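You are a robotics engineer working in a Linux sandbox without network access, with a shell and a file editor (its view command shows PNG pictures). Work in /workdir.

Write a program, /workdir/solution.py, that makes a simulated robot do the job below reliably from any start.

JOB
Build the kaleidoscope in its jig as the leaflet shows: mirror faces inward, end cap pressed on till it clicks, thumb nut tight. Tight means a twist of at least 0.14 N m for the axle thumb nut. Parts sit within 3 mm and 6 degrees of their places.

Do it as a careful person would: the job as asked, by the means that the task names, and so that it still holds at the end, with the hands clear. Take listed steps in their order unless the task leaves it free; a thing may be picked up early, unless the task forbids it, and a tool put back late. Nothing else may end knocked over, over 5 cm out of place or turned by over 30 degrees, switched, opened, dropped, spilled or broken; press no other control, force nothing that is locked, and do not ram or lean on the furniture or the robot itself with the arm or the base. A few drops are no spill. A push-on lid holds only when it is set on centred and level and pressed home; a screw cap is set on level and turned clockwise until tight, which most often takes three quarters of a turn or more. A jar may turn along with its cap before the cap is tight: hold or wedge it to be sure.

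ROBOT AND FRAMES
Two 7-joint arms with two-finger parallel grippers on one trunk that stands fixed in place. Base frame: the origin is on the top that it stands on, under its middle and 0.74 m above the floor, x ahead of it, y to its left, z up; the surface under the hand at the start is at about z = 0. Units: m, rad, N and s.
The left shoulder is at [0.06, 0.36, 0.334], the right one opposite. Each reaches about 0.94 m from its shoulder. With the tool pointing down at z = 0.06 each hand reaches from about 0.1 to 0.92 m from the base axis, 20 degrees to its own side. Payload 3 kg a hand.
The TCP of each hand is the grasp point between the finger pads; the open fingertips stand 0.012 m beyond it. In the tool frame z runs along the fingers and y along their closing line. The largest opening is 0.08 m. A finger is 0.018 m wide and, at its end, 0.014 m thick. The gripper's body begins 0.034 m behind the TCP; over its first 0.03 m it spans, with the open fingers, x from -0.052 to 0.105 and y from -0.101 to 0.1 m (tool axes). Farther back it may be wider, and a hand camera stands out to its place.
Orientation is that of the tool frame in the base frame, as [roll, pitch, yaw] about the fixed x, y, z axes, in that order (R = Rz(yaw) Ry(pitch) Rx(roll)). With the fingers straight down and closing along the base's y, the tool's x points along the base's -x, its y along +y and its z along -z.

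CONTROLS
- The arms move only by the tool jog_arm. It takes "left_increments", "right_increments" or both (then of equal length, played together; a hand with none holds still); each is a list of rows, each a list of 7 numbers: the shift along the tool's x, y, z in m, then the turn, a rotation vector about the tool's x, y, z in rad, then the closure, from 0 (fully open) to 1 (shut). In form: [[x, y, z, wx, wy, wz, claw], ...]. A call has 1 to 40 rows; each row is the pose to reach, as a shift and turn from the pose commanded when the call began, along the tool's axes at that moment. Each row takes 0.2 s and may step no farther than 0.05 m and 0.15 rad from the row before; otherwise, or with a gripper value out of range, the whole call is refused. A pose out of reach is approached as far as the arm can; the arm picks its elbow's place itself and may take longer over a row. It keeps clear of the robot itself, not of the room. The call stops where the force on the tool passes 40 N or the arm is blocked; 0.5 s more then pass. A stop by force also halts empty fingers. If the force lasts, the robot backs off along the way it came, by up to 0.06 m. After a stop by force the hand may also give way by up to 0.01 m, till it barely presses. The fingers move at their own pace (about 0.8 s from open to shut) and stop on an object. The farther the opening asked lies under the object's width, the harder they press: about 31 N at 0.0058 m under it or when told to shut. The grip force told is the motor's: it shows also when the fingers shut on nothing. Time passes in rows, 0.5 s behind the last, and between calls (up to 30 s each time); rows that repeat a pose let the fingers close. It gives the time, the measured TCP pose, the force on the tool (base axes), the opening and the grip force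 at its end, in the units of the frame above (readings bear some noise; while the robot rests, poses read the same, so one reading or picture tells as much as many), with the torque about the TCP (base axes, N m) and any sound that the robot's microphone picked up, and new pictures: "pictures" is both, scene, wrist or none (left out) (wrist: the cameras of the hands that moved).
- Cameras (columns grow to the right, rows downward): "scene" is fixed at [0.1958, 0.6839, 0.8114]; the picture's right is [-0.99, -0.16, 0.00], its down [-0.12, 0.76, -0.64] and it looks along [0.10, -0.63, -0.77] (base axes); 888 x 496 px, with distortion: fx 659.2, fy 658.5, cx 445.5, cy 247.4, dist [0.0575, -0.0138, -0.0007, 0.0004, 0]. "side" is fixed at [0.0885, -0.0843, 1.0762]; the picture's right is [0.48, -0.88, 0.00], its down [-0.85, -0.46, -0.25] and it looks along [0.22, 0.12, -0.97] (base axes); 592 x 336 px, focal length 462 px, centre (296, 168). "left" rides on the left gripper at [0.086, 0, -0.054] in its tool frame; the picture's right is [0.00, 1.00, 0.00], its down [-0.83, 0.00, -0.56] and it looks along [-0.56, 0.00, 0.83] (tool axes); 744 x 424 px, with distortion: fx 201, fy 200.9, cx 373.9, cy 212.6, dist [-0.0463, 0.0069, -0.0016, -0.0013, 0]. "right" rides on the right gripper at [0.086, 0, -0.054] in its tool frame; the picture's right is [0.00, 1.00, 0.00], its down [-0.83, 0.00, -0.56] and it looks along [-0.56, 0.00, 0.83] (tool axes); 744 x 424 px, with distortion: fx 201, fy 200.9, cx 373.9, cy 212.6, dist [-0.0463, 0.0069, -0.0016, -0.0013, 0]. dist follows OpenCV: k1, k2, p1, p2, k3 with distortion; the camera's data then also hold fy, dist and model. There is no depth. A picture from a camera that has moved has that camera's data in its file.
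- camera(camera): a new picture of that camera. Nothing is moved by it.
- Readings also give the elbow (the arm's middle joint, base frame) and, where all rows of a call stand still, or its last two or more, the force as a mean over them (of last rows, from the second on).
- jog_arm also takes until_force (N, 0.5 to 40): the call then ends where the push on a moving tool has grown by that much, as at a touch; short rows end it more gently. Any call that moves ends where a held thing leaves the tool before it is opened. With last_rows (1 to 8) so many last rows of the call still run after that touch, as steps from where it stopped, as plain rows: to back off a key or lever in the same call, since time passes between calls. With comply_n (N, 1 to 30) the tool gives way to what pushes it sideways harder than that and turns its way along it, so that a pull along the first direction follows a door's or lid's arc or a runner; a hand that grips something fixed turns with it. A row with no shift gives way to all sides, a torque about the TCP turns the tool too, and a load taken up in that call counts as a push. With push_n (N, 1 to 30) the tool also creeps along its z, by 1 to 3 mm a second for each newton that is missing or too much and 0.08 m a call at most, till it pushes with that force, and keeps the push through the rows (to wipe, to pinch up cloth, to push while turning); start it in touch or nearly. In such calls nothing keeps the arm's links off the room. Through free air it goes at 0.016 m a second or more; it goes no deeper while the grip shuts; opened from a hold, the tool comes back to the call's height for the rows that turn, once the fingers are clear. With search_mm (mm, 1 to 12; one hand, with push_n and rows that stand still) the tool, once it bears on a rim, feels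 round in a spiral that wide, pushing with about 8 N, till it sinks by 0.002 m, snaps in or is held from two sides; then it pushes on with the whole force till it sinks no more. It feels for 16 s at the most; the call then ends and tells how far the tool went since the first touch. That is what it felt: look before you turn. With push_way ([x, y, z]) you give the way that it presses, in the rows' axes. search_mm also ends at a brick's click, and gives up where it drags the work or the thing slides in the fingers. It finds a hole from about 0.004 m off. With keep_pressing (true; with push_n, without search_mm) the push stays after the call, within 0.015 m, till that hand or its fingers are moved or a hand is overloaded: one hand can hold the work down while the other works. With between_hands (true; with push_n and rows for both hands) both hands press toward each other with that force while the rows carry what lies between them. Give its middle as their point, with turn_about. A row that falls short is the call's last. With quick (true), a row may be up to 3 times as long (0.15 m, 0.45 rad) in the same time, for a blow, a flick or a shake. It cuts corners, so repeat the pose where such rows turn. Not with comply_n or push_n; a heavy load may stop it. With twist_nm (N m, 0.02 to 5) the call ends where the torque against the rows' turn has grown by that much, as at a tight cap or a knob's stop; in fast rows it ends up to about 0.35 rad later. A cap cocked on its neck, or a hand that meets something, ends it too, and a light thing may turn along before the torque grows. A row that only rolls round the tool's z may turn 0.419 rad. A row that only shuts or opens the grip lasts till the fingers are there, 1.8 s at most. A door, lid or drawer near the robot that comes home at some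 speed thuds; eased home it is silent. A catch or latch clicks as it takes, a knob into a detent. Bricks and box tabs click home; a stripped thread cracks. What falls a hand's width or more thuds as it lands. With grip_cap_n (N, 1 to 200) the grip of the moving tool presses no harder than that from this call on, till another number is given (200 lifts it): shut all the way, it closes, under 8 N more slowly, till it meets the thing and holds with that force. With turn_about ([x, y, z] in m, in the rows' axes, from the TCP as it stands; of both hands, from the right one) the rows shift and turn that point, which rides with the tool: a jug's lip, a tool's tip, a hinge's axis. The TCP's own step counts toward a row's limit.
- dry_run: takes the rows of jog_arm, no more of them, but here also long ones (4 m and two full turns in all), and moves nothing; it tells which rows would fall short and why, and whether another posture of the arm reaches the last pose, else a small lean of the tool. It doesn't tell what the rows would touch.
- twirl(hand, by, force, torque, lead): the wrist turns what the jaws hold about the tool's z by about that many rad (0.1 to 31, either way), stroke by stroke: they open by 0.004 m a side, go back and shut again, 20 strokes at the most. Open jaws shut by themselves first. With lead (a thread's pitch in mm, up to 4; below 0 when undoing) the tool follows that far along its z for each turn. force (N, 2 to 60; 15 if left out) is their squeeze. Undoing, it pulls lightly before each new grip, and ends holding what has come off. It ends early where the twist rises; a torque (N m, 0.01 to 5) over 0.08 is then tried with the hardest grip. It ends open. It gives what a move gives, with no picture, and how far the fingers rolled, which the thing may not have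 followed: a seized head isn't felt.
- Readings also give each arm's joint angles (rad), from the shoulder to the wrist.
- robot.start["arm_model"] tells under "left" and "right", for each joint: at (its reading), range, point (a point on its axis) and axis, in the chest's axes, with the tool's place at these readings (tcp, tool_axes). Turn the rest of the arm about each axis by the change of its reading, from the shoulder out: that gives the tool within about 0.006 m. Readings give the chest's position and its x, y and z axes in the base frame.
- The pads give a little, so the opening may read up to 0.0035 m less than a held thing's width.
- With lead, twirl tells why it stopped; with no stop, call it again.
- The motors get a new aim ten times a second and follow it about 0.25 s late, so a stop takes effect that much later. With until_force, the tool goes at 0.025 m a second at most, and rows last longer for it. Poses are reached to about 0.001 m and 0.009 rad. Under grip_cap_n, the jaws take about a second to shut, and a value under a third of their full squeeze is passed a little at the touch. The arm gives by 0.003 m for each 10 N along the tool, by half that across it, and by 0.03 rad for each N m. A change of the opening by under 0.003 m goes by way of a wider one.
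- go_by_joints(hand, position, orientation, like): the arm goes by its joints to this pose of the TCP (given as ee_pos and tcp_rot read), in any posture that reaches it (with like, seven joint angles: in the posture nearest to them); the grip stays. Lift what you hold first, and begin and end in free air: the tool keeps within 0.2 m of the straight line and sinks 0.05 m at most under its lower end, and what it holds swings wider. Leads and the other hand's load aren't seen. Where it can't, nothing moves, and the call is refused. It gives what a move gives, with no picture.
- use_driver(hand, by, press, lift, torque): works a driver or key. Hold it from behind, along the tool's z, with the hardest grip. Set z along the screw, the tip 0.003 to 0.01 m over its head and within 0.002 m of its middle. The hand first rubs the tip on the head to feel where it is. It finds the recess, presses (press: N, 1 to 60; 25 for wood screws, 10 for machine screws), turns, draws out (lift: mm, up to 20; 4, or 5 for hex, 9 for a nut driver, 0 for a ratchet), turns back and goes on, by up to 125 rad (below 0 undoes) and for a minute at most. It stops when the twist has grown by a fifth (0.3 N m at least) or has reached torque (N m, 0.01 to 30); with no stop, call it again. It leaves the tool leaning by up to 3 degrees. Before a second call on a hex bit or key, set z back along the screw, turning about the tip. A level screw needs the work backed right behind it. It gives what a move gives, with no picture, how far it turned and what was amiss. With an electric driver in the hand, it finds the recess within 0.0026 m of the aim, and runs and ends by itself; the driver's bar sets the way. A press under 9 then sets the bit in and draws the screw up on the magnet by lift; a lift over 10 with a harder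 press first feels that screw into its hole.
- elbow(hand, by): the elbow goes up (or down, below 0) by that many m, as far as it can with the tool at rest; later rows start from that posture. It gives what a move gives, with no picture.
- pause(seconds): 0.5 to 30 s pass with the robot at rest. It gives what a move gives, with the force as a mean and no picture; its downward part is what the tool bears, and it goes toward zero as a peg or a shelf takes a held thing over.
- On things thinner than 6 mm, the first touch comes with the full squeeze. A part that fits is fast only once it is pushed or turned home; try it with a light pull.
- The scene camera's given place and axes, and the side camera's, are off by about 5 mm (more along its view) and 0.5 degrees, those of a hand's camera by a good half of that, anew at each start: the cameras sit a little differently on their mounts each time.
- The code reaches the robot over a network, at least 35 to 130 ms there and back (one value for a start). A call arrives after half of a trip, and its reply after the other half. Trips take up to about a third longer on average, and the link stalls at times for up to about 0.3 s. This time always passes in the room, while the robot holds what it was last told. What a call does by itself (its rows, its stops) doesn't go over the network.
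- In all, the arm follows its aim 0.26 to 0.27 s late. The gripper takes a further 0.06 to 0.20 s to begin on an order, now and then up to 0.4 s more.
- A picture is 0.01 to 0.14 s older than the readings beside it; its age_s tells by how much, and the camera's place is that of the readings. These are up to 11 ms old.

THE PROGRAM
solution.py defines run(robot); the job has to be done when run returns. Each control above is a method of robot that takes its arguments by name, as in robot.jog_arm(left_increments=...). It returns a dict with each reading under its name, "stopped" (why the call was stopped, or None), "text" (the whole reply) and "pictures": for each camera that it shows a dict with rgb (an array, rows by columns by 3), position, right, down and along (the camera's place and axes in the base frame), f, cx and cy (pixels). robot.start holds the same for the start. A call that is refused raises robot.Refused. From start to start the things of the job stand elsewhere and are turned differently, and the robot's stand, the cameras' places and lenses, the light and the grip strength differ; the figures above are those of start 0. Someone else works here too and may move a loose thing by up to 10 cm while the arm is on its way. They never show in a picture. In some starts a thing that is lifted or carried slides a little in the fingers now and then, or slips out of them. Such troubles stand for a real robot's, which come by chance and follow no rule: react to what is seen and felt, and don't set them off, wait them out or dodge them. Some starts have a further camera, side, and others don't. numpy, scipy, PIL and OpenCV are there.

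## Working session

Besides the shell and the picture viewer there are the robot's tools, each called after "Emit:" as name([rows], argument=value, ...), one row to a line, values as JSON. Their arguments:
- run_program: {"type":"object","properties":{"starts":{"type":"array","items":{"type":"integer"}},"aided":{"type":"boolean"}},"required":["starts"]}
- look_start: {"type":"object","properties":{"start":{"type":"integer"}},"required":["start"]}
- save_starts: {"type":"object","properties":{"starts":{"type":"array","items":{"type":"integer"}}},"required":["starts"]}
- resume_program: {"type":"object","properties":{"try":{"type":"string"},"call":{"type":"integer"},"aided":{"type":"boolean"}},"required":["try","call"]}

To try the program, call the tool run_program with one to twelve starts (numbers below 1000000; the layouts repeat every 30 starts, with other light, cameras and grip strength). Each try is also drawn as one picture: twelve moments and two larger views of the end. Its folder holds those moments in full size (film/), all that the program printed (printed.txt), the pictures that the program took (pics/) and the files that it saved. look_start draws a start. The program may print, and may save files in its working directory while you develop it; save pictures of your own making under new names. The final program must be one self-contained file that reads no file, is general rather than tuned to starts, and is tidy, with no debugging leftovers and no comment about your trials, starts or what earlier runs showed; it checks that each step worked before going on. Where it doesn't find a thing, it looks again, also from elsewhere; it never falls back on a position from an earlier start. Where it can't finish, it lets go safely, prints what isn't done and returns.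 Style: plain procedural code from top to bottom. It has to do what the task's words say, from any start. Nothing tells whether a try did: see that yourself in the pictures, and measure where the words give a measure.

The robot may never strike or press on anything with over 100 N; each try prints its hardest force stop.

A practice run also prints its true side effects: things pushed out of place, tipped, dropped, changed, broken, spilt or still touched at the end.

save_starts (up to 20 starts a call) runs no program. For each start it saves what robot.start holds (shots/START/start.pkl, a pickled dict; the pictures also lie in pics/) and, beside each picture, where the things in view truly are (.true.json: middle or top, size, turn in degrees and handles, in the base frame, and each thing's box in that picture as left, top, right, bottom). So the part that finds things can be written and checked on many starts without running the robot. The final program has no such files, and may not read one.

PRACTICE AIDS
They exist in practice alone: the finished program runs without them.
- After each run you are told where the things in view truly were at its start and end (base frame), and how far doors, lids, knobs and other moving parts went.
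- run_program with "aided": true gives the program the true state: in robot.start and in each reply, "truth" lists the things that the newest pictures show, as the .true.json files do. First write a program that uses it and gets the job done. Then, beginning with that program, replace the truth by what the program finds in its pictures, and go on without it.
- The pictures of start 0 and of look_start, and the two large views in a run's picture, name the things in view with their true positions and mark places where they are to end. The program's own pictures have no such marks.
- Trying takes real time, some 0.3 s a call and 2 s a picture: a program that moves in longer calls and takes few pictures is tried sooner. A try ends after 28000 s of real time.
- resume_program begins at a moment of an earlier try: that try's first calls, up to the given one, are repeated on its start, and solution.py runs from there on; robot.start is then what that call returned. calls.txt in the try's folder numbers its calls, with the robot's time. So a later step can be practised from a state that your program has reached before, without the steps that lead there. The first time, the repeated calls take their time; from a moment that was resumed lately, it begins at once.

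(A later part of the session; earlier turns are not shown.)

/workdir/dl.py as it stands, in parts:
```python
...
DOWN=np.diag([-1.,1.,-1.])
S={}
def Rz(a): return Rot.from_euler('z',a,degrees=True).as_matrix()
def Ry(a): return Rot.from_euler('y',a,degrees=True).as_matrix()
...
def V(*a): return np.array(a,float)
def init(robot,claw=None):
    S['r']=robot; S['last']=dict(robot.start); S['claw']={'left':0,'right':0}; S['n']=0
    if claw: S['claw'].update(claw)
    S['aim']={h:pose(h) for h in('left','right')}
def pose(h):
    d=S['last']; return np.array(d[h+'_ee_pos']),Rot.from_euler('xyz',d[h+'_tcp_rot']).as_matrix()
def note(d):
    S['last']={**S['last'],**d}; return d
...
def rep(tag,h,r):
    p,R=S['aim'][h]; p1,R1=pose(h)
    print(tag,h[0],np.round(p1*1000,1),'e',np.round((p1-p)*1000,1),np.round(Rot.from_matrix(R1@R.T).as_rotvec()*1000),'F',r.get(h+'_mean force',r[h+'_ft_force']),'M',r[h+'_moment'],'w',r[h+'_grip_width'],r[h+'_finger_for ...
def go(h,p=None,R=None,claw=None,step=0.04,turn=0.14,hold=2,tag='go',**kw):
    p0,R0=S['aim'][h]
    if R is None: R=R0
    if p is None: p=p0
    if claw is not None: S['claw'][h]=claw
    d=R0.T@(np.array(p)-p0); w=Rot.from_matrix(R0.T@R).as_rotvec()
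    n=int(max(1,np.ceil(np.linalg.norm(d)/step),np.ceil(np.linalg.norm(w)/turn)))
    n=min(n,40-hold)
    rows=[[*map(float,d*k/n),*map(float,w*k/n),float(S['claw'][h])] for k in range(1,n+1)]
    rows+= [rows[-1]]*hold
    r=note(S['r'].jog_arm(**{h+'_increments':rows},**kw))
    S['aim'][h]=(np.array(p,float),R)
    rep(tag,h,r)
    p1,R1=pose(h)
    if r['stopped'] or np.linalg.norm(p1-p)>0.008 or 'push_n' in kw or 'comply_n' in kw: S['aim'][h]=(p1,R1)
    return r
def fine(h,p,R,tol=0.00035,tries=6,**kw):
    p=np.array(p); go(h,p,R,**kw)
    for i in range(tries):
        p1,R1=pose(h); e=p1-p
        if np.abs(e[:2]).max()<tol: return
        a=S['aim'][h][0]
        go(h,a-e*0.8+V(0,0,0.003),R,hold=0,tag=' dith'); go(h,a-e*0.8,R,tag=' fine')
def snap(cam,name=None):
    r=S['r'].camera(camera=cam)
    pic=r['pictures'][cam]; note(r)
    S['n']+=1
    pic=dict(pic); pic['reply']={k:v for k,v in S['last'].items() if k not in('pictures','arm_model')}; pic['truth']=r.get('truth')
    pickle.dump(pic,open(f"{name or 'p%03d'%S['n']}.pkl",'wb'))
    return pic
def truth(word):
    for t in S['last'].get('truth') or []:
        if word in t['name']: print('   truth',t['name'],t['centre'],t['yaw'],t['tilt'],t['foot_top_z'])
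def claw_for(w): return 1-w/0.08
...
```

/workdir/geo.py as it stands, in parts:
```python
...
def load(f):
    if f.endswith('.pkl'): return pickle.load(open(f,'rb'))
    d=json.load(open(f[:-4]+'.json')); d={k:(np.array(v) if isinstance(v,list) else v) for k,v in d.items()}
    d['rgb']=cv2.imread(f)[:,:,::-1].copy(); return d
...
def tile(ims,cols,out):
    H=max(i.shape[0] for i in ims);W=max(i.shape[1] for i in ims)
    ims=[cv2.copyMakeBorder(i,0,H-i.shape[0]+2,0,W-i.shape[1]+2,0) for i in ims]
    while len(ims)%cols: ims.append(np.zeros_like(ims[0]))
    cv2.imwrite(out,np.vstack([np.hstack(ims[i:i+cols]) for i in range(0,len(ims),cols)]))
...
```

Emit:
resume_program(try="015_start0", call=104, aided=true)

```text
start 0: the program ran to its end; ended at 267 s after 58 calls; force stops 0; side effects: ks cap is still touched; picture: runs/016_start0/film.png
truly, at the start (base frame, m): mirror strip middle [0.299, 0.2, 0.077], turned -90.0 degrees; mirror strip middle [0.299, 0.265, 0.077], turned -90.0 degrees; mirror strip middle [0.299, 0.33, 0.077], turned -90.0 degrees; red colour wheel middle [0.404, -0.181, 0.019], turned -122.0 degrees; green colour wheel middle [0.243, -0.295, 0.018], turned 57.0 degrees; black spacer middle [0.408, 0.086, 0.017], turned 41.0 degrees; brass end cap middle [0.352, 0.173, 0.024], turned -109.0 degrees; axle thumb nut middle [0.245, 0.033, 0.019], turned 123.0 degrees; kaleidoscope leaflet middle [0.622, 0.023, 0.133], turned -88.0 degrees; kaleidoscope barrel middle [0.317, 0.07, 0.106], turned -90.0 degrees; kaleidoscope work board middle [0.32, 0.07, 0.021], turned -90.0 degrees
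truly, at the end (base frame, m): mirror strip middle [0.333, 0.071, 0.076], turned -90.0 degrees; mirror strip middle [0.315, 0.06, 0.076], turned 150.0 degrees; mirror strip middle [0.314, 0.081, 0.076], turned 30.0 degrees; red colour wheel middle [0.404, -0.181, 0.019], turned -122.0 degrees; green colour wheel middle [0.243, -0.295, 0.018], turned 57.0 degrees; black spacer middle [0.408, 0.086, 0.017], turned 41.0 degrees; brass end cap middle [0.326, 0.061, 0.154], turned 31.0 degrees; axle thumb nut middle [0.245, 0.033, 0.019], turned 123.0 degrees; kaleidoscope barrel middle [0.318, 0.07, 0.106], turned -90.0 degrees; kaleidoscope work board middle [0.32, 0.07, 0.021], turned -90.0 degrees; kaleidoscope leaflet middle [0.622, 0.023, 0.133], turned -88.0 degrees; label middle [0.249, 0.8, 0.075], turned -90.0 degrees; label feeder middle [0.286, 0.8, 0.038], turned -90.0 degrees
.7, 0.8] M [-0.03, 0.01, -0.01] w 0.0248 30.9 stopped in row 4 (right hand): the force on the tool changed by as much as was asked; the commanded pose now l 
  up r [314.1  71.9 174.9] e [-0.8 -0.5  0. ] [ 0. -1.  2.] F [0.2, 0.8, 0.2] M [0.03, 0.01, 0.01] w 0.0248 31.1  
PROBE 0 3
go r [314.3  72.7 173.5] e [ 0.2 -0.3 -0.4] [4. 7. 2.] F [0.19, 0.12, -0.57] M [0.0, 0.02, -0.03] w 0.0248 30.8  
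  down r [313.5  73.4 169.1] e [-0.6  0.4 17.2] [4. 7. 2.] F [-0.5, -0.3, 1.0] M [-0.01, 0.0, 0.0] w 0.0249 31.3 stopped in row 4 (right hand): the force on the tool changed by as much as was asked; the commanded pose now l 
  up r [313.2  73.  175.3] e [-0.3 -0.4  0.4] [3. 0. 1.] F [0.1, 0.3, -0.1] M [0.04, 0.04, -0.01] w 0.0252 30.8  
PROBE 0 -1
go r [313.8  68.8 174.7] e [-0.3 -0.2  0.8] [-2. -3. -6.] F [0.18, -0.44, -1.0] M [0.0, -0.02, 0.01] w 0.025 31.0  
  down r [313.6  68.8 168.9] e [-0.5 -0.2 17. ] [-2. -2. -6.] F [0.3, -0.6, 0.9] M [0.0, 0.01, 0.03] w 0.0246 31.1 stopped in row 5 (right hand): the force on the tool changed by as much as was asked; the commanded pose now l 
  up r [312.9  68.1 175.3] e [-0.7 -0.7  0.4] [0. 0. 0.] F [-0.4, 0.2, -0.7] M [-0.02, -0.01, -0.02] w 0.0246 30.7  
PROBE 0 -2
go r [313.5  67.  173.7] e [-0.6 -1.  -0.2] [-1. -2.  3.] F [0.1, -0.21, -0.29] M [0.0, 0.02, 0.0] w 0.0246 31.1  
 dith r [314.5  67.9 177.1] e [-0.1 -0.9  0. ] [-1. -3.  3.] F [0.2, 0.2, -0.3] M [0.0, 0.0, -0.01] w 0.0246 31.1  
 fine r [314.6  67.9 174.7] e [ 0.  -0.9  0.6] [-1. -3.  3.] F [-0.04, 0.04, -0.59] M [-0.01, 0.02, 0.03] w 0.0246 31.0  
 dith r [313.6  67.8 176.4] e [-0.6 -1.1 -0. ] [-1. -2.  3.] F [-0.3, -0.5, -1.1] M [0.03, 0.02, 0.01] w 0.0246 31.2  
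 fine r [313.6  67.7 174.2] e [-0.6 -1.2  0.8] [-1. -2.  3.] F [-0.12, -0.12, -0.74] M [-0.05, 0.0, -0.02] w 0.0246 31.1  
  down r [315.3  68.1 169. ] e [ 1.1 -0.8 17.6] [-1. -2.  3.] F [-0.7, -0.2, 0.1] M [0.01, -0.01, -0.02] w 0.0246 31.1 stopped in row 4 (right hand): the force on the tool changed by as much as was asked; the commanded pose now l 
  up r [314.7  67.8 174.1] e [-0.6 -0.3 -0.8] [ 0. -1.  0.] F [0.2, 0.4, -0.1] M [-0.01, 0.01, 0.02] w 0.0246 30.9  
   truth brass end cap [0.326, 0.061, 0.154] 31.0 0 [0.142, 0.166]
   truth mirror strip [0.333, 0.071, 0.076] -90.0 0 [0.015, 0.137]
   truth mirror strip [0.315, 0.06, 0.076] 150.0 0 [0.015, 0.137]
   truth mirror strip [0.314, 0.081, 0.076] 30.0 0 [0.015, 0.137]
   truth kaleidoscope barrel [0.318, 0.07, 0.106] -90.0 0 [0.012, 0.201]
```

```bash
cd /workdir && grep -v -e dith -e '  up' -e ' fine' runs/016_start0/printed.txt | cut -c1-260
```

```text
[0.716, 0.515, 0.473, 1.328, 0.091, 1.489, -2.012] [0.2035, -0.1884, 0.5729] t: 184.1
left_ee_pos: [0.3609, 0.4986, 0.3305]
left_tcp_rot: [-3.14, -0.002, 1.571]
left_ft_force: [-0.4, 0.8, 0.3]
left_moment: [0.03, 0.0, 0.01]
left_grip_width: 0.08
left_finger_force: 0.0
left_joint angles: [0.127, -0.787, -0.504, 2.697, -0.379, 1.194, -1.669]
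left_elbow: [-0.1087, 0.4231, 0.606
go l [298.8 683.  418.6] e [-1.2  3.  -1.4] [ 0. -2. -2.] F [-0.19, 0.15, -0.08] M [0.0, -0.03, 0.01] w 0.08 0.1  
go r [328.  120.4 318.6] e [-2.   0.4 -1.4] [-4.  1.  2.] F [0.15, -0.22, -0.96] M [-0.04, 0.0, 0.05] w 0.0253 31.0  
go r [314.2  70.1 259.3] e [-0.8  0.1 -0.7] [-3.  2.  0.] F [-0.26, -0.11, -0.79] M [0.0, 0.0, -0.02] w 0.0253 31.4  
[0.239, -0.155, 0.859, 2.445, -0.316, 0.668, 1.344] [0.0485, -0.2963, 0.6547] t: 195.4
left_ee_pos: [0.2988, 0.683, 0.4186]
left_tcp_rot: [3.14, 0.002, 3.14]
left_ft_force: [-0.2, -0.3, 0.4]
left_moment: [-0.01, 0.03, -0.03]
left_grip_width: 0.08
left_finger_force: 0.0
left_joint angles: [-0.339, -0.576, -0.487, 2.337, -0.265, 1.33, -0.695]
left_elbow: [-0.0581, 0.3613, 0.64]
go r [314.5  70.  260.5] e [-0.5  0.   0.5] [-3.  1.  2.] F [-0.22, -0.31, -0.68] M [-0.02, 0.03, 0.0] w 0.0253 30.3  
   truth brass end cap [0.325, 0.063, 0.241] 30.0 0 [0.228, 0.253]
   truth mirror strip [0.333, 0.07, 0.076] -90.0 0 [0.015, 0.137]
   truth mirror strip [0.315, 0.059, 0.076] 150.0 0 [0.015, 0.137]
   truth mirror strip [0.314, 0.08, 0.076] 30.0 0 [0.015, 0.137]
   truth kaleidoscope barrel [0.317, 0.07, 0.106] -90.0 0 [0.012, 0.201]
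go r [312.7  70.8 192.8] e [-1.4  0.8  0.9] [-3.  1.  2.] F [-0.26, 0.03, -0.75] M [-0.03, 0.04, -0.01] w 0.0253 31.1  
   truth brass end cap [0.323, 0.064, 0.173] 30.0 0 [0.161, 0.185]
PROBE 0 0
go r [313.3  69.9 175.6] e [-0.8 -0.1  1.7] [-3.  1.  2.] F [0.09, 0.65, -0.97] M [0.02, -0.01, 0.01] w 0.0253 30.3  
  down r [313.7  70.2 155.6] e [-1.   0.1  5.1] [-1.  1.  3.] F [-0.2, -0.5, 1.2] M [0.03, -0.02, 0.05] w 0.0249 31.2 stopped in row 11 (right hand): the force on the tool changed by as much as was asked; the commanded pose now  
   truth brass end cap [0.325, 0.063, 0.135] 30.0 0 [0.123, 0.147]
PROBE -1 0
go r [313.6  70.5 173.6] e [ 0.5  0.5 -0.3] [-3.  1.  2.] F [-0.31, -0.12, -0.5] M [0.04, 0.01, 0.03] w 0.0249 31.1  
  down r [312.9  70.6 155.5] e [0.2 1.  3.4] [-3.  1.  2.] F [0.3, 0.4, 0.4] M [-0.05, -0.04, 0.0] w 0.025 30.9 stopped in row 12 (right hand): the force on the tool changed by as much as was asked; the commanded pose now  
PROBE -2 0
go r [311.9  69.6 173.9] e [-0.2 -0.4  0. ] [-3.  1.  2.] F [-0.19, -0.01, -0.64] M [0.0, 0.02, 0.0] w 0.025 31.1  
  down r [313.1  70.4 155.5] e [0.8 0.1 3.6] [-3.  1.  0.] F [-0.7, 0.3, 2.3] M [-0.04, 0.01, -0.01] w 0.025 31.2 stopped in row 12 (right hand): the force on the tool changed by as much as was asked; the commanded pose now  
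PROBE -3 0
go r [311.2  70.1 174. ] e [0.1 0.1 0.1] [-3.  1.  2.] F [-0.36, 0.17, -1.01] M [0.02, 0.04, 0.01] w 0.0249 31.2  
  down r [311.8  70.2 155.9] e [0.7 0.2 4. ] [-3.  1.  2.] F [0.9, -0.6, -0.8] M [-0.02, 0.02, 0.0] w 0.0249 30.5 stopped in row 11 (right hand): the force on the tool changed by as much as was asked; the commanded pose now  
PROBE 1 0
go r [315.2  69.  175.1] e [ 0.1 -1.   1.2] [7. 2. 3.] F [-0.25, 0.15, -0.79] M [0.01, 0.03, 0.0] w 0.0249 31.0  
  down r [314.8  70.8 155.5] e [-1.  -0.2  4.3] [5. 4. 2.] F [-0.5, -0.5, 1.8] M [-0.05, 0.01, -0.01] w 0.0251 30.8 stopped in row 11 (right hand): the force on the tool changed by as much as was asked; the commanded pose now  
PROBE 2 0
go r [316.2  69.9 173.9] e [ 0.1 -0.1  0. ] [-2. -4. -6.] F [-0.18, 0.16, -3.78] M [0.01, 0.08, 0.02] w 0.0251 31.3  
  down r [317.1  69.5 154.7] e [ 1.  -0.5  2.8] [-2. -6. -6.] F [0.5, -0.4, -1.0] M [0.01, 0.0, 0.01] w 0.0251 30.8 stopped in row 12 (right hand): the force on the tool changed by as much as was asked; the commanded pose now  
PROBE 0 1
go r [313.8  71.3 173.4] e [-0.3  0.3 -0.5] [-1. -2.  3.] F [-0.49, 0.09, -3.2] M [-0.01, 0.06, 0.01] w 0.0251 30.8  
  down r [314.   71.5 156.1] e [-0.1  0.5  4.2] [-1. -2.  1.] F [-0.5, -0.7, -0.8] M [0.0, 0.05, -0.01] w 0.0251 30.5 stopped in row 11 (right hand): the force on the tool changed by as much as was asked; the commanded pose now  
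PROBE 0 2
go r [314.   72.  173.9] e [-0.1 -0.   0. ] [-1. -3.  1.] F [0.24, -0.13, -1.07] M [0.01, -0.01, -0.02] w 0.0248 30.5  
  down r [314.9  72.4 169.1] e [ 0.8  0.4 17.2] [-1. -2.  1.] F [0.3, 0.7, 0.8] M [-0.03, 0.01, -0.01] w 0.0248 30.9 stopped in row 4 (right hand): the force on the tool changed by as much as was asked; the commanded pose now l 
PROBE 0 3
go r [314.3  72.7 173.5] e [ 0.2 -0.3 -0.4] [4. 7. 2.] F [0.19, 0.12, -0.57] M [0.0, 0.02, -0.03] w 0.0248 30.8  
  down r [313.5  73.4 169.1] e [-0.6  0.4 17.2] [4. 7. 2.] F [-0.5, -0.3, 1.0] M [-0.01, 0.0, 0.0] w 0.0249 31.3 stopped in row 4 (right hand): the force on the tool changed by as much as was asked; the commanded pose now l 
PROBE 0 -1
go r [313.8  68.8 174.7] e [-0.3 -0.2  0.8] [-2. -3. -6.] F [0.18, -0.44, -1.0] M [0.0, -0.02, 0.01] w 0.025 31.0  
  down r [313.6  68.8 168.9] e [-0.5 -0.2 17. ] [-2. -2. -6.] F [0.3, -0.6, 0.9] M [0.0, 0.01, 0.03] w 0.0246 31.1 stopped in row 5 (right hand): the force on the tool changed by as much as was asked; the commanded pose now l 
PROBE 0 -2
go r [313.5  67.  173.7] e [-0.6 -1.  -0.2] [-1. -2.  3.] F [0.1, -0.21, -0.29] M [0.0, 0.02, 0.0] w 0.0246 31.1  
  down r [315.3  68.1 169. ] e [ 1.1 -0.8 17.6] [-1. -2.  3.] F [-0.7, -0.2, 0.1] M [0.01, -0.01, -0.02] w 0.0246 31.1 stopped in row 4 (right hand): the force on the tool changed by as much as was asked; the commanded pose now l 
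   truth brass end cap [0.326, 0.061, 0.154] 31.0 0 [0.142, 0.166]
   truth mirror strip [0.333, 0.071, 0.076] -90.0 0 [0.015, 0.137]
   truth mirror strip [0.315, 0.06, 0.076] 150.0 0 [0.015, 0.137]
   truth mirror strip [0.314, 0.081, 0.076] 30.0 0 [0.015, 0.137]
   truth kaleidoscope barrel [0.318, 0.07, 0.106] -90.0 0 [0.012, 0.201]
```

```bash
cd /workdir && tail -3 runs/016_start0/calls.txt; cat > solution.py <<'E'
import sys
sys.path.insert(0,'/workdir')
from dl import *
def run(robot):
    init(robot,claw={'right':1}); h='right'
    B=V(.32,.07,0)
    R=Rz(0)@Ry(-20)@DOWN
    off=V(-0.0059,0,0.0319)
    q=B+off+V(0,0.0006,0)
    fine(h,q+V(0,0,.142),R,tries=3)
    go(h,S['aim'][h][0]+V(0,0,-.022),step=.002,until_force=3,tag='  down')
    for i in range(12):
        r=go(h,S['aim'][h][0]+V(0,0,-.001),step=.001,hold=1,tag='press')
        print([l for l in r['text'].split('\n') if 'sound' in l or 'click' in l]); 
        if r['stopped'] or r['right_ft_force'][2]>30: break
    snap(h); truth('cap'); truth('barrel')
    go(h,pose(h)[0]+V(0,0,.001)); go(h,claw=claw_for(.04),hold=4)
    go(h,S['aim'][h][0]+V(0,0,.1),step=.02,until_force=5); snap(h); truth('cap'); truth('barrel'); truth('red')
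    R=Rz(90)@DOWN
    go(h,V(.36,-.05,.28),R); snap(h); truth('red')
    go(h,V(.404,-.181,.25),R); snap(h); truth('red')
    go(h,V(.404,-.181,.10),R); snap(h); truth('red')
E
```

```text
160 266.2 s jog_arm
161 267.1 s jog_arm
162 267.2 s camera
```

Emit:
resume_program(try="016_start0", call=161, aided=true)

```text
start 0: the program ran to its end; ended at 307 s after 29 calls; force stops 0; side effects: none; picture: runs/017_start0/film.png
truly, at the start (base frame, m): mirror strip middle [0.299, 0.2, 0.077], turned -90.0 degrees; mirror strip middle [0.299, 0.265, 0.077], turned -90.0 degrees; mirror strip middle [0.299, 0.33, 0.077], turned -90.0 degrees; red colour wheel middle [0.404, -0.181, 0.019], turned -122.0 degrees; green colour wheel middle [0.243, -0.295, 0.018], turned 57.0 degrees; black spacer middle [0.408, 0.086, 0.017], turned 41.0 degrees; brass end cap middle [0.352, 0.173, 0.024], turned -109.0 degrees; axle thumb nut middle [0.245, 0.033, 0.019], turned 123.0 degrees; kaleidoscope leaflet middle [0.622, 0.023, 0.133], turned -88.0 degrees; kaleidoscope barrel middle [0.317, 0.07, 0.106], turned -90.0 degrees; kaleidoscope work board middle [0.32, 0.07, 0.021], turned -90.0 degrees
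truly, at the end (base frame, m): mirror strip middle [0.333, 0.071, 0.076], turned -90.0 degrees; mirror strip middle [0.315, 0.06, 0.076], turned 150.0 degrees; mirror strip middle [0.315, 0.081, 0.076], turned 30.0 degrees; red colour wheel middle [0.404, -0.181, 0.019], turned -122.0 degrees; green colour wheel middle [0.243, -0.295, 0.018], turned 57.0 degrees; black spacer middle [0.408, 0.086, 0.017], turned 41.0 degrees; brass end cap middle [0.325, 0.064, 0.134], turned 31.0 degrees; axle thumb nut middle [0.245, 0.033, 0.019], turned 123.0 degrees; kaleidoscope barrel middle [0.318, 0.071, 0.106], turned -90.0 degrees; kaleidoscope work board middle [0.32, 0.07, 0.021], turned -90.0 degrees; kaleidoscope leaflet middle [0.622, 0.023, 0.133], turned -88.0 degrees; label middle [0.249, 0.8, 0.075], turned -90.0 degrees; label feeder middle [0.286, 0.8, 0.038], turned -90.0 degrees
  3.1] [ 0. -3.  0.] F [-0.1, -1.9, 8.4] M [-0.03, -0.05, -0.04] w 0.0251 31.0  
[]
press r [313.7  70.5 154.2] e [-0.3  0.5  2.9] [ 1.  2. -2.] F [0.3, -4.3, 9.0] M [-0.16, -0.08, 0.03] w 0.0251 31.3  {'heard': 'snap'}
[]
press r [313.8  70.5 154.2] e [-0.2  0.5  3.9] [ 3.  2. -1.] F [-0.9, -2.9, 10.8] M [-0.14, -0.03, -0.01] w 0.0251 31.4  
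[]
press r [313.8  70.5 154.2] e [-0.2  0.5  4.9] [ 3.  2. -1.] F [-0.2, -3.6, 11.5] M [-0.17, -0.06, -0.01] w 0.0251 30.9  
[]
press r [313.7  70.7 154.2] e [-0.3  0.7  5.9] [ 3.  2. -1.] F [-0.8, -3.8, 15.8] M [-0.15, -0.03, 0.02] w 0.0251 31.1  
[]
press r [313.8  70.6 154.1] e [-0.2  0.6  6.8] [ 5.  1. -2.] F [-1.7, -3.9, 19.6] M [-0.11, -0.08, -0.01] w 0.0251 31.4  
[]
press r [313.7  70.8 154.1] e [-0.3  0.8  7.8] [ 5.  1. -2.] F [-0.8, -4.9, 24.1] M [-0.14, -0.04, -0.03] w 0.0251 30.8  
[]
press r [313.7  70.8 154.1] e [-0.3  0.8  8.8] [ 5.  1. -2.] F [-1.5, -3.7, 22.9] M [-0.14, -0.04, -0.01] w 0.0251 30.9  
[]
press r [313.8  70.9 154. ] e [0.1 0.1 0.9] [ 0. -2.  2.] F [-2.5, -5.4, 28.3] M [-0.17, -0.07, 0.01] w 0.0251 31.0  
[]
press r [313.8  70.9 154. ] e [0.1 0.1 1.9] [ 0. -2.  2.] F [-2.5, -4.9, 29.1] M [-0.17, -0.01, -0.01] w 0.0251 30.9  
[]
   truth brass end cap [0.325, 0.064, 0.134] 31.0 0 [0.122, 0.146]
   truth kaleidoscope barrel [0.318, 0.071, 0.106] -90.0 0 [0.012, 0.201]
go r [313.8  70.8 154. ] e [ 0.  -0.1 -1. ] [2. 1. 1.] F [-1.65, -3.35, 20.22] M [-0.14, -0.02, 0.04] w 0.0251 30.9  
go r [313.8  70.7 154. ] e [ 0.  -0.2 -1. ] [-0.  3.  2.] F [-0.01, -0.07, 0.02] M [0.0, 0.0, 0.01] w 0.0401 0.0  
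go r [315.1  70.3 247.2] e [ 1.3 -0.6 -7.8] [-0.  3.  2.] F [0.03, -0.34, 0.24] M [-0.05, -0.02, 0.01] w 0.0401 0.0  
   truth brass end cap [0.325, 0.064, 0.134] 31.0 0 [0.122, 0.146]
   truth kaleidoscope barrel [0.318, 0.071, 0.106] -90.0 0 [0.012, 0.201]
   truth red colour wheel [0.404, -0.181, 0.019] -122.0 0 [0.012, 0.026]
go r [360.1 -51.1 272.1] e [ 0.1 -1.1 -7.9] [-2.  7. -0.] F [0.04, -0.13, -0.03] M [0.02, 0.0, 0.01] w 0.0401 0.0  
   truth red colour wheel [0.404, -0.181, 0.019] -122.0 0 [0.012, 0.026]
go r [ 403.5 -182.7  241.9] e [-0.5 -1.7 -8.1] [-2.  7. -0.] F [0.46, -0.58, -0.03] M [-0.01, 0.01, -0.05] w 0.0401 0.2  
   truth red colour wheel [0.404, -0.181, 0.019] -122.0 0 [0.012, 0.026]
go r [ 404.6 -182.8   99.9] e [ 0.6 -1.8 -0.1] [-1.  1. -0.] F [0.44, -0.23, -0.29] M [-0.01, -0.01, 0.01] w 0.0401 0.1  
   truth red colour wheel [0.404, -0.181, 0.019] -122.0 0 [0.012, 0.026]
```

```bash
cd /workdir && tail -2 runs/017_start0/calls.txt; cat > solution.py <<'E'
import sys
sys.path.insert(0,'/workdir')
from dl import *
def run(robot):
    init(robot,claw={'right':.5}); h='right'
    A=V(.3435,.0705,0)
    R=Rz(90)@DOWN
    c=V(.404,-.181,0)
    go(h,c+V(0,-.04,.11),R); snap(h)
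    go(h,c+V(0,0,.06),R); snap(h)
    fine(h,c+V(0,0,.036),R,tries=2)
    go(h,S['aim'][h][0]+V(0,0,-.015),step=.002,until_force=3,tag='touch'); snap(h)
    go(h,pose(h)[0]+V(0,0,.002)); 
    go(h,claw=1,hold=5); snap(h); truth('red'); z0=pose(h)[0][2]-.012; print('z0',z0)
    go(h,c+V(0,0,.10),step=.02); snap(h); truth('red')
    go(h,c+V(0,0,.25),hold=0)
    go(h,A+V(0,0,.25)); snap(h); truth('red')
    go(h,A+V(0,0,.205+z0)); snap(h); truth('red')
    for dx,dy in [(0,0),(-1,0),(-2,0),(-3,0),(1,0),(2,0),(3,0),(0,1),(0,2),(0,3),(0,-1),(0,-2),(0,-3)]:
        q=A+V(dx,dy,0)/1000
        print('PROBE',dx,dy)
        fine(h,q+V(0,0,.204+z0),R,tries=2)
        go(h,S['aim'][h][0]+V(0,0,-.012),step=.002,until_force=3,tag='  down'); 
        go(h,S['aim'][h][0]*V(1,1,0)+V(0,0,z0+.205),hold=0,step=.01,tag='  up')
    snap(h); truth('red'); truth('barrel')
E
```

```text
189 307.3 s jog_arm
190 307.4 s camera
```

Emit:
resume_program(try="017_start0", call=189, aided=true)

```text
start 0: the program ran to its end; ended at 414 s after 93 calls; force stops 0; side effects: ks red is still touched; picture: runs/018_start0/film.png
truly, at the start (base frame, m): mirror strip middle [0.299, 0.2, 0.077], turned -90.0 degrees; mirror strip middle [0.299, 0.265, 0.077], turned -90.0 degrees; mirror strip middle [0.299, 0.33, 0.077], turned -90.0 degrees; red colour wheel middle [0.404, -0.181, 0.019], turned -122.0 degrees; green colour wheel middle [0.243, -0.295, 0.018], turned 57.0 degrees; black spacer middle [0.408, 0.086, 0.017], turned 41.0 degrees; brass end cap middle [0.352, 0.173, 0.024], turned -109.0 degrees; axle thumb nut middle [0.245, 0.033, 0.019], turned 123.0 degrees; kaleidoscope leaflet middle [0.622, 0.023, 0.133], turned -88.0 degrees; kaleidoscope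 barrel middle [0.317, 0.07, 0.106], turned -90.0 degrees; kaleidoscope work board middle [0.32, 0.07, 0.021], turned -90.0 degrees
truly, at the end (base frame, m): mirror strip middle [0.333, 0.071, 0.076], turned -90.0 degrees; mirror strip middle [0.314, 0.081, 0.076], turned 30.0 degrees; red colour wheel middle [0.343, 0.066, 0.212], turned -120.0 degrees; green colour wheel middle [0.243, -0.295, 0.018], turned 57.0 degrees; black spacer middle [0.408, 0.086, 0.017], turned 41.0 degrees; brass end cap middle [0.325, 0.064, 0.134], turned 31.0 degrees; axle thumb nut middle [0.245, 0.033, 0.019], turned 123.0 degrees; kaleidoscope barrel middle [0.318, 0.071, 0.106], turned -90.0 degrees; kaleidoscope work board middle [0.32, 0.07, 0.021], turned -90.0 degrees; kaleidoscope leaflet middle [0.622, 0.023, 0.133], turned -88.0 degrees; label middle [0.249, 0.8, 0.075], turned -90.0 degrees; label feeder middle [0.286, 0.8, 0.038], turned -90.0 degrees
  69.9 223.2] e [0.3 0.4 0.1] [-0. -2. -0.] F [-0.06, -0.22, -0.6] M [-0.02, 0.0, -0.01] w 0.0148 31.2  
 dith r [344.2  70.  225.2] e [ 0.9  0.8 -0.8] [-0. -2. -0.] F [-0.3, 0.1, -0.6] M [0.01, 0.0, 0.0] w 0.0148 30.8  
 fine r [344.   69.  222.4] e [ 0.7 -0.2 -0.6] [-0. -2. -0.] F [-0.1, 0.06, -0.66] M [0.04, -0.01, 0.01] w 0.0148 30.8  
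 dith r [343.3  69.3 226.2] e [ 0.4 -0.3 -0.4] [ 0.  0. -0.] F [0.3, 0.2, -0.9] M [0.02, -0.03, -0.01] w 0.0148 31.0  
 fine r [343.   69.4 223.1] e [ 0.1 -0.2 -0.5] [-0. -2. -0.] F [0.33, 0.18, -0.59] M [-0.04, 0.01, 0.01] w 0.0148 31.1  
  down r [343.8  69.4 219.7] e [ 0.9 -0.2  8.1] [-0. -2. -0.] F [-0.7, -0.8, -0.2] M [-0.04, 0.02, 0.03] w 0.0148 31.3 stopped in row 5 (right hand): the force on the tool changed by as much as was asked; the commanded pose now l 
  up r [343.3  69.8 223.9] e [-0.5  0.4 -0.2] [0. 0. 0.] F [-1.3, -0.3, -1.0] M [-0.02, -0.01, 0.0] w 0.0148 31.1  
PROBE 0 -2
go r [343.   69.5 223.5] e [-0.5  1.   0.4] [-0. -2. -0.] F [-0.22, 0.23, -0.39] M [0.01, 0.05, 0.01] w 0.0148 30.8  
 dith r [343.   68.3 226. ] e [-0.9  0.6  0.2] [ 2. -2. -0.] F [0.6, 0.0, -0.5] M [-0.01, 0.02, 0.0] w 0.0148 31.1  
 fine r [342.9  68.3 223.3] e [-1.   0.6  0.5] [-0. -2. -0.] F [-0.19, 0.03, -0.65] M [0.01, -0.03, 0.01] w 0.0148 31.4  
 dith r [344.3  68.5 226. ] e [-0.1  0.6  0.4] [-0. -2. -0.] F [0.1, -0.8, -0.7] M [-0.01, 0.02, 0.01] w 0.0148 30.8  
 fine r [343.9  68.4 222.2] e [-0.5  0.5 -0.4] [-0. -2. -0.] F [-0.38, -0.05, -0.62] M [-0.01, 0.0, 0.02] w 0.0148 30.9  
  down r [344.1  68.4 219.8] e [-0.3  0.5  9.2] [-0. -2. -0.] F [0.7, 0.1, 1.2] M [0.01, 0.0, 0.02] w 0.0148 31.4 stopped in row 3 (right hand): the force on the tool changed by as much as was asked; the commanded pose now l 
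  up r [344.1  68.4 223.9] e [ 0.   0.  -0.2] [ 2. -0. -0.] F [0.9, 0.2, -0.8] M [-0.04, 0.01, 0.0] w 0.0148 31.3  
PROBE 0 -3
go r [343.6  67.5 222.5] e [ 0.1  0.  -0.6] [-0. -2. -0.] F [-0.1, 0.1, -0.44] M [-0.02, 0.01, -0.03] w 0.0148 31.0  
  down r [343.2  67.  219.5] e [-0.3 -0.5  8.4] [-0. -2. -0.] F [0.1, -0.1, 0.2] M [-0.02, -0.01, 0.0] w 0.0148 31.3 stopped in row 4 (right hand): the force on the tool changed by as much as was asked; the commanded pose now l 
  up r [343.1  67.1 224.4] e [-0.1  0.1  0.3] [ 2. -0. -0.] F [0.9, 0.1, -1.6] M [0.04, -0.01, 0.0] w 0.0148 30.7  
   truth red colour wheel [0.343, 0.066, 0.212] -120.0 0 [0.205, 0.219]
   truth kaleidoscope barrel [0.318, 0.071, 0.106] -90.0 0 [0.012, 0.201]
```

```bash
cd /workdir && grep -v -e dith -e '  up' -e ' fine' runs/018_start0/printed.txt | cut -c1-160; python - <<'E'
from geo import *
ims=[]
for i in (1,2,3,4,5,6,7,8):
    p=load('runs/018_start0/p%03d.pkl'%i)
    c={1:(372,170)}.get(i,(372,260))
    im=cv2.getRectSubPix(p['rgb'][:,:,::-1].copy(),(210,190),c)
    ims.append(cv2.resize(im,None,fx=2.5,fy=2.5,interpolation=cv2.INTER_CUBIC))
tile(ims,3,'v/a.png')
E
```

```text
go r [ 404.2 -220.8  109.9] e [ 0.2  0.2 -0.1] [ 2. -2. -0.] F [-0.1, -0.34, 0.0] M [-0.03, 0.0, -0.04] w 0.04 0.1  
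go r [ 405.3 -178.2   58.3] e [ 1.3  2.8 -1.7] [ 2. -2.  2.] F [0.32, 0.45, -0.43] M [0.01, 0.01, -0.01] w 0.04 0.0  
go r [ 406.  -179.3   34.2] e [ 2.   1.7 -1.8] [ 2. -2.  2.] F [0.25, -0.01, -0.39] M [0.0, -0.02, -0.01] w 0.04 0.0  
touch r [ 403.6 -179.8   29.3] e [1.2 2.6 6.9] [ 2. -2. -0.] F [-0.1, 0.8, 0.7] M [-0.05, 0.03, -0.01] w 0.0403 0.1 stopped in row 6 (right hand): the force on 
go r [ 403.7 -179.8   31.2] e [ 0.1  0.  -0.1] [0. 0. 2.] F [0.32, -0.13, 0.09] M [0.01, -0.01, -0.01] w 0.04 0.1  
go r [ 403.7 -179.8   31.1] e [ 0.1  0.  -0.2] [-0. -2. -0.] F [0.28, -0.12, 0.05] M [0.02, -0.03, 0.06] w 0.0149 31.2  
   truth red colour wheel [0.404, -0.181, 0.019] -122.0 0 [0.012, 0.026]
z0 0.0191
go r [ 403.2 -180.4   99.5] e [-0.8  0.6 -0.5] [0. 0. 2.] F [0.1, -0.26, -0.49] M [0.04, 0.03, -0.01] w 0.0149 31.2  
   truth red colour wheel [0.403, -0.182, 0.087] -122.0 0 [0.08, 0.094]
go r [ 403.6 -179.9  248.6] e [-0.4  1.1 -1.4] [0. 0. 2.] F [-0.4, 0.1, -0.8] M [0.0, -0.02, 0.01] w 0.0149 31.4  
go r [343.4  72.3 249.8] e [-0.1  1.8 -0.2] [0. 0. 2.] F [-0.08, 0.95, -0.47] M [-0.01, 0.01, 0.02] w 0.0149 31.5  
   truth red colour wheel [0.343, 0.071, 0.238] -121.0 0 [0.231, 0.245]
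go r [343.6  71.5 223.9] e [ 0.1  1.  -0.2] [0. 0. 2.] F [0.6, 0.12, -0.96] M [-0.03, 0.01, 0.01] w 0.0149 31.6  
   truth red colour wheel [0.343, 0.07, 0.212] -121.0 0 [0.205, 0.219]
PROBE 0 0
go r [343.6  71.5 222.8] e [ 0.1  1.  -0.3] [ 2. -2.  2.] F [-0.16, 0.19, -0.68] M [-0.02, -0.02, 0.0] w 0.0149 30.7  
  down r [343.2  69.8 219.6] e [-0.6  0.4  8.3] [ 2. -2.  2.] F [-0.2, 0.3, 0.9] M [0.03, 0.02, -0.01] w 0.0148 31.7 stopped in row 4 (right hand): the force on
PROBE -1 0
go r [342.8  70.7 222.6] e [ 0.3  0.2 -0.5] [ 2. -2.  2.] F [0.41, 0.13, -1.02] M [0.02, -0.01, -0.01] w 0.0148 31.2  
  down r [343.2  70.3 210.8] e [ 0.7 -0.2 -0.3] [ 2. -2.  2.] F [-0.3, 0.43, -0.79] M [-0.01, -0.03, -0.01] w 0.0148 30.7  
PROBE -2 0
go r [341.2  71.3 222.6] e [-0.3  0.8 -0.5] [ 2. -2.  2.] F [-0.11, -0.18, -0.74] M [0.0, -0.03, -0.01] w 0.0148 30.4  
  down r [342.2  71.  219.6] e [0.3 0.7 8.4] [ 2. -2.  2.] F [-0.3, 0.0, 0.7] M [0.02, 0.01, -0.03] w 0.0148 31.4 stopped in row 4 (right hand): the force on th
PROBE -3 0
go r [340.5  70.2 223.3] e [ 0.  -0.3  0.2] [-0. -2. -9.] F [0.0, 0.36, -0.36] M [-0.01, 0.0, 0.0] w 0.0148 31.1  
  down r [340.5  70.3 219.7] e [ 0.  -0.2  8.6] [-0. -2. -9.] F [-0.1, 0.5, 0.6] M [-0.01, 0.0, 0.01] w 0.0148 31.0 stopped in row 4 (right hand): the force on 
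PROBE 1 0
go r [344.9  69.9 223.6] e [ 0.4 -0.6  0.5] [ 0.  8. -0.] F [0.12, 0.3, -0.86] M [-0.04, 0.0, -0.01] w 0.0148 31.4  
  down r [343.8  70.9 210.9] e [0.  0.2 0.2] [ 0.  8. -0.] F [0.02, 0.13, -0.81] M [-0.01, -0.02, -0.05] w 0.0148 30.9  
PROBE 2 0
go r [345.7  70.4 223.5] e [ 0.2 -0.1  0.4] [ 0.  8. -0.] F [0.17, 0.09, -0.77] M [-0.02, 0.02, 0.0] w 0.0148 31.0  
  down r [346.2  70.4 219.9] e [ 0.7 -0.1  8.8] [ 0.  8. -0.] F [-0.8, 0.2, 0.6] M [0.02, 0.01, 0.04] w 0.0148 31.0 stopped in row 5 (right hand): the force on 
PROBE 3 0
go r [345.3  70.  223.1] e [-1.2 -0.5  0. ] [-0. -2. -0.] F [0.13, -0.04, -0.59] M [-0.02, -0.02, -0.03] w 0.0148 30.7  
  down r [346.5  70.8 219.6] e [-1.  -0.1  8.5] [-0. -2. -0.] F [0.2, -0.6, 0.8] M [0.0, 0.01, 0.03] w 0.0148 30.3 stopped in row 4 (right hand): the force on t
PROBE 0 1
go r [344.   71.2 223.5] e [ 0.5 -0.3  0.4] [-0. -2. -0.] F [-0.03, 0.14, -0.59] M [0.02, 0.01, -0.02] w 0.0148 31.8  
  down r [343.2  71.2 211.8] e [-0.3 -0.5  0.2] [-0. -2. -0.] F [0.08, 0.22, -0.79] M [-0.02, 0.01, 0.01] w 0.0148 30.8  
PROBE 0 2
go r [342.9  72.4 222.6] e [-0.6 -0.1 -0.5] [-0. -2. -0.] F [0.2, 0.46, -0.36] M [0.01, 0.01, 0.01] w 0.0148 30.8  
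  down r [344.   72.2 211.9] e [ 0.3 -0.2  0.6] [-0. -2. -0.] F [-0.31, -0.05, -0.66] M [-0.01, -0.01, 0.03] w 0.0148 30.9  
PROBE 0 3
go r [344.5  73.1 222.5] e [ 1.  -0.4 -0.6] [-0. -2. -0.] F [0.2, 0.15, -0.68] M [0.04, 0.0, 0.04] w 0.0148 31.0  
  down r [342.4  72.8 219.8] e [-0.4 -0.4  8.5] [-0. -2. -0.] F [0.3, 0.1, 1.0] M [0.0, -0.03, 0.01] w 0.0148 30.9 stopped in row 4 (right hand): the force on t
PROBE 0 -1
go r [343.8  69.9 223.2] e [0.3 0.4 0.1] [-0. -2. -0.] F [-0.06, -0.22, -0.6] M [-0.02, 0.0, -0.01] w 0.0148 31.2  
  down r [343.8  69.4 219.7] e [ 0.9 -0.2  8.1] [-0. -2. -0.] F [-0.7, -0.8, -0.2] M [-0.04, 0.02, 0.03] w 0.0148 31.3 stopped in row 5 (right hand): the force 
PROBE 0 -2
go r [343.   69.5 223.5] e [-0.5  1.   0.4] [-0. -2. -0.] F [-0.22, 0.23, -0.39] M [0.01, 0.05, 0.01] w 0.0148 30.8  
  down r [344.1  68.4 219.8] e [-0.3  0.5  9.2] [-0. -2. -0.] F [0.7, 0.1, 1.2] M [0.01, 0.0, 0.02] w 0.0148 31.4 stopped in row 3 (right hand): the force on th
PROBE 0 -3
go r [343.6  67.5 222.5] e [ 0.1  0.  -0.6] [-0. -2. -0.] F [-0.1, 0.1, -0.44] M [-0.02, 0.01, -0.03] w 0.0148 31.0  
  down r [343.2  67.  219.5] e [-0.3 -0.5  8.4] [-0. -2. -0.] F [0.1, -0.1, 0.2] M [-0.02, -0.01, 0.0] w 0.0148 31.3 stopped in row 4 (right hand): the force on
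   truth red colour wheel [0.343, 0.066, 0.212] -120.0 0 [0.205, 0.219]
   truth kaleidoscope barrel [0.318, 0.071, 0.106] -90.0 0 [0.012, 0.201]
```

View /workdir/v/a.png

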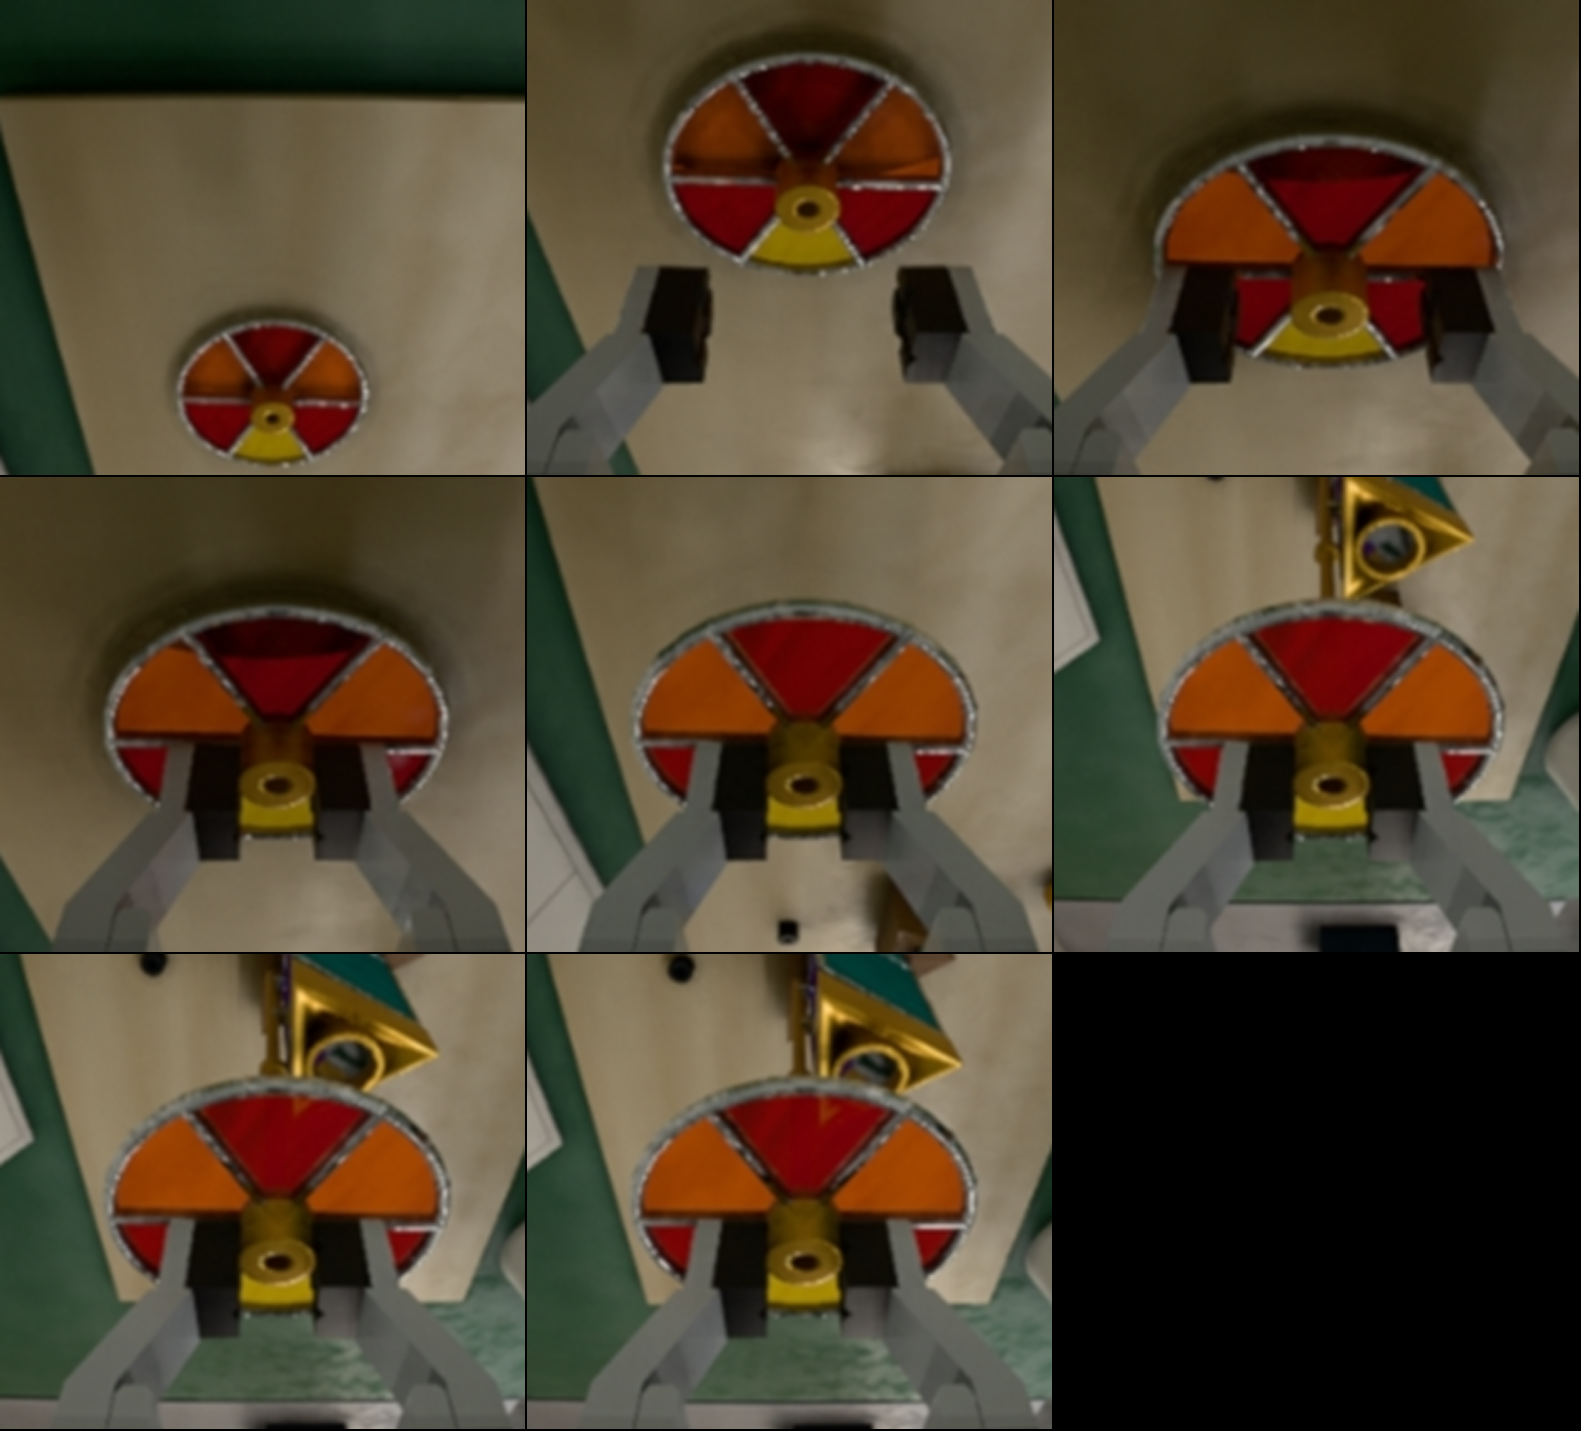

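```bash
cd /workdir && tail -2 runs/018_start0/calls.txt; cat > solution.py <<'E'
import sys
sys.path.insert(0,'/workdir')
from dl import *
def still(h,n,**kw):
    r=note(S['r'].jog_arm(**{h+'_increments':[[0,0,0,0,0,0,float(S['claw'][h])]]*n},**kw)); rep('still',h,r); print(r['stopped'],r['t']); S['aim'][h]=pose(h); return r
def run(robot):
    init(robot,claw={'right':1}); h='right'
    A=V(.3437,.0712,0); z0=.0191
    R=Rz(90)@DOWN
    for dx,dy in ((2,0),(-1.5,2.5)):
        fine(h,A+V(dx/1000,dy/1000,.204+z0),R,tries=1)
        go(h,S['aim'][h][0]+V(0,0,-.012),step=.002,until_force=3,tag='  down')
        still(h,3,push_n=4,search_mm=4)
        snap(h); truth('red'); truth('barrel')
        go(h,S['aim'][h][0]*V(1,1,0)+V(0,0,z0+.205),step=.005,tag='  up')
    fine(h,A+V(0,0,.204+z0),R,tries=3)
    go(h,S['aim'][h][0]+V(0,0,-.06),step=.004,until_force=4,tag='  down'); snap(h); truth('red')
    go(h,claw=claw_for(.03),hold=4); snap(h); truth('red')
    go(h,S['aim'][h][0]+V(0,0,.08),step=.02); snap(h); truth('red'); truth('spacer')
    c=V(.408,.086,0)
    R=Rz(194)@Ry(-15)@DOWN
    go(h,c+V(0,0,.27),Rz(140)@DOWN)
    go(h,c+V(0.02,0,.27),R); snap(h); truth('spacer')
    go(h,c+V(0.02,0,.16),R,until_force=4,step=.01); snap(h); truth('spacer')
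    print(S['last']['right_joint angles'],S['last']['right_elbow'])
    go(h,c+V(0.01,0,.08),R,until_force=4,step=.01); snap(h); truth('spacer')
    go(h,c+V(0,0,.018)-R[:,2]*.009,R,until_force=3,step=.004); snap(h); truth('spacer')
    print(S['last']['right_joint angles'],S['last']['right_elbow'])
    go(h,claw=1,hold=5); snap(h); truth('spacer')
    go(h,c+V(0.03,0,.08),R,step=.01,until_force=4); snap(h); truth('spacer')
    go(h,c+V(0.03,0,.26),R,step=.01,until_force=4); snap(h); truth('spacer')
E
```

```text
281 413.9 s jog_arm
282 414.0 s camera
```

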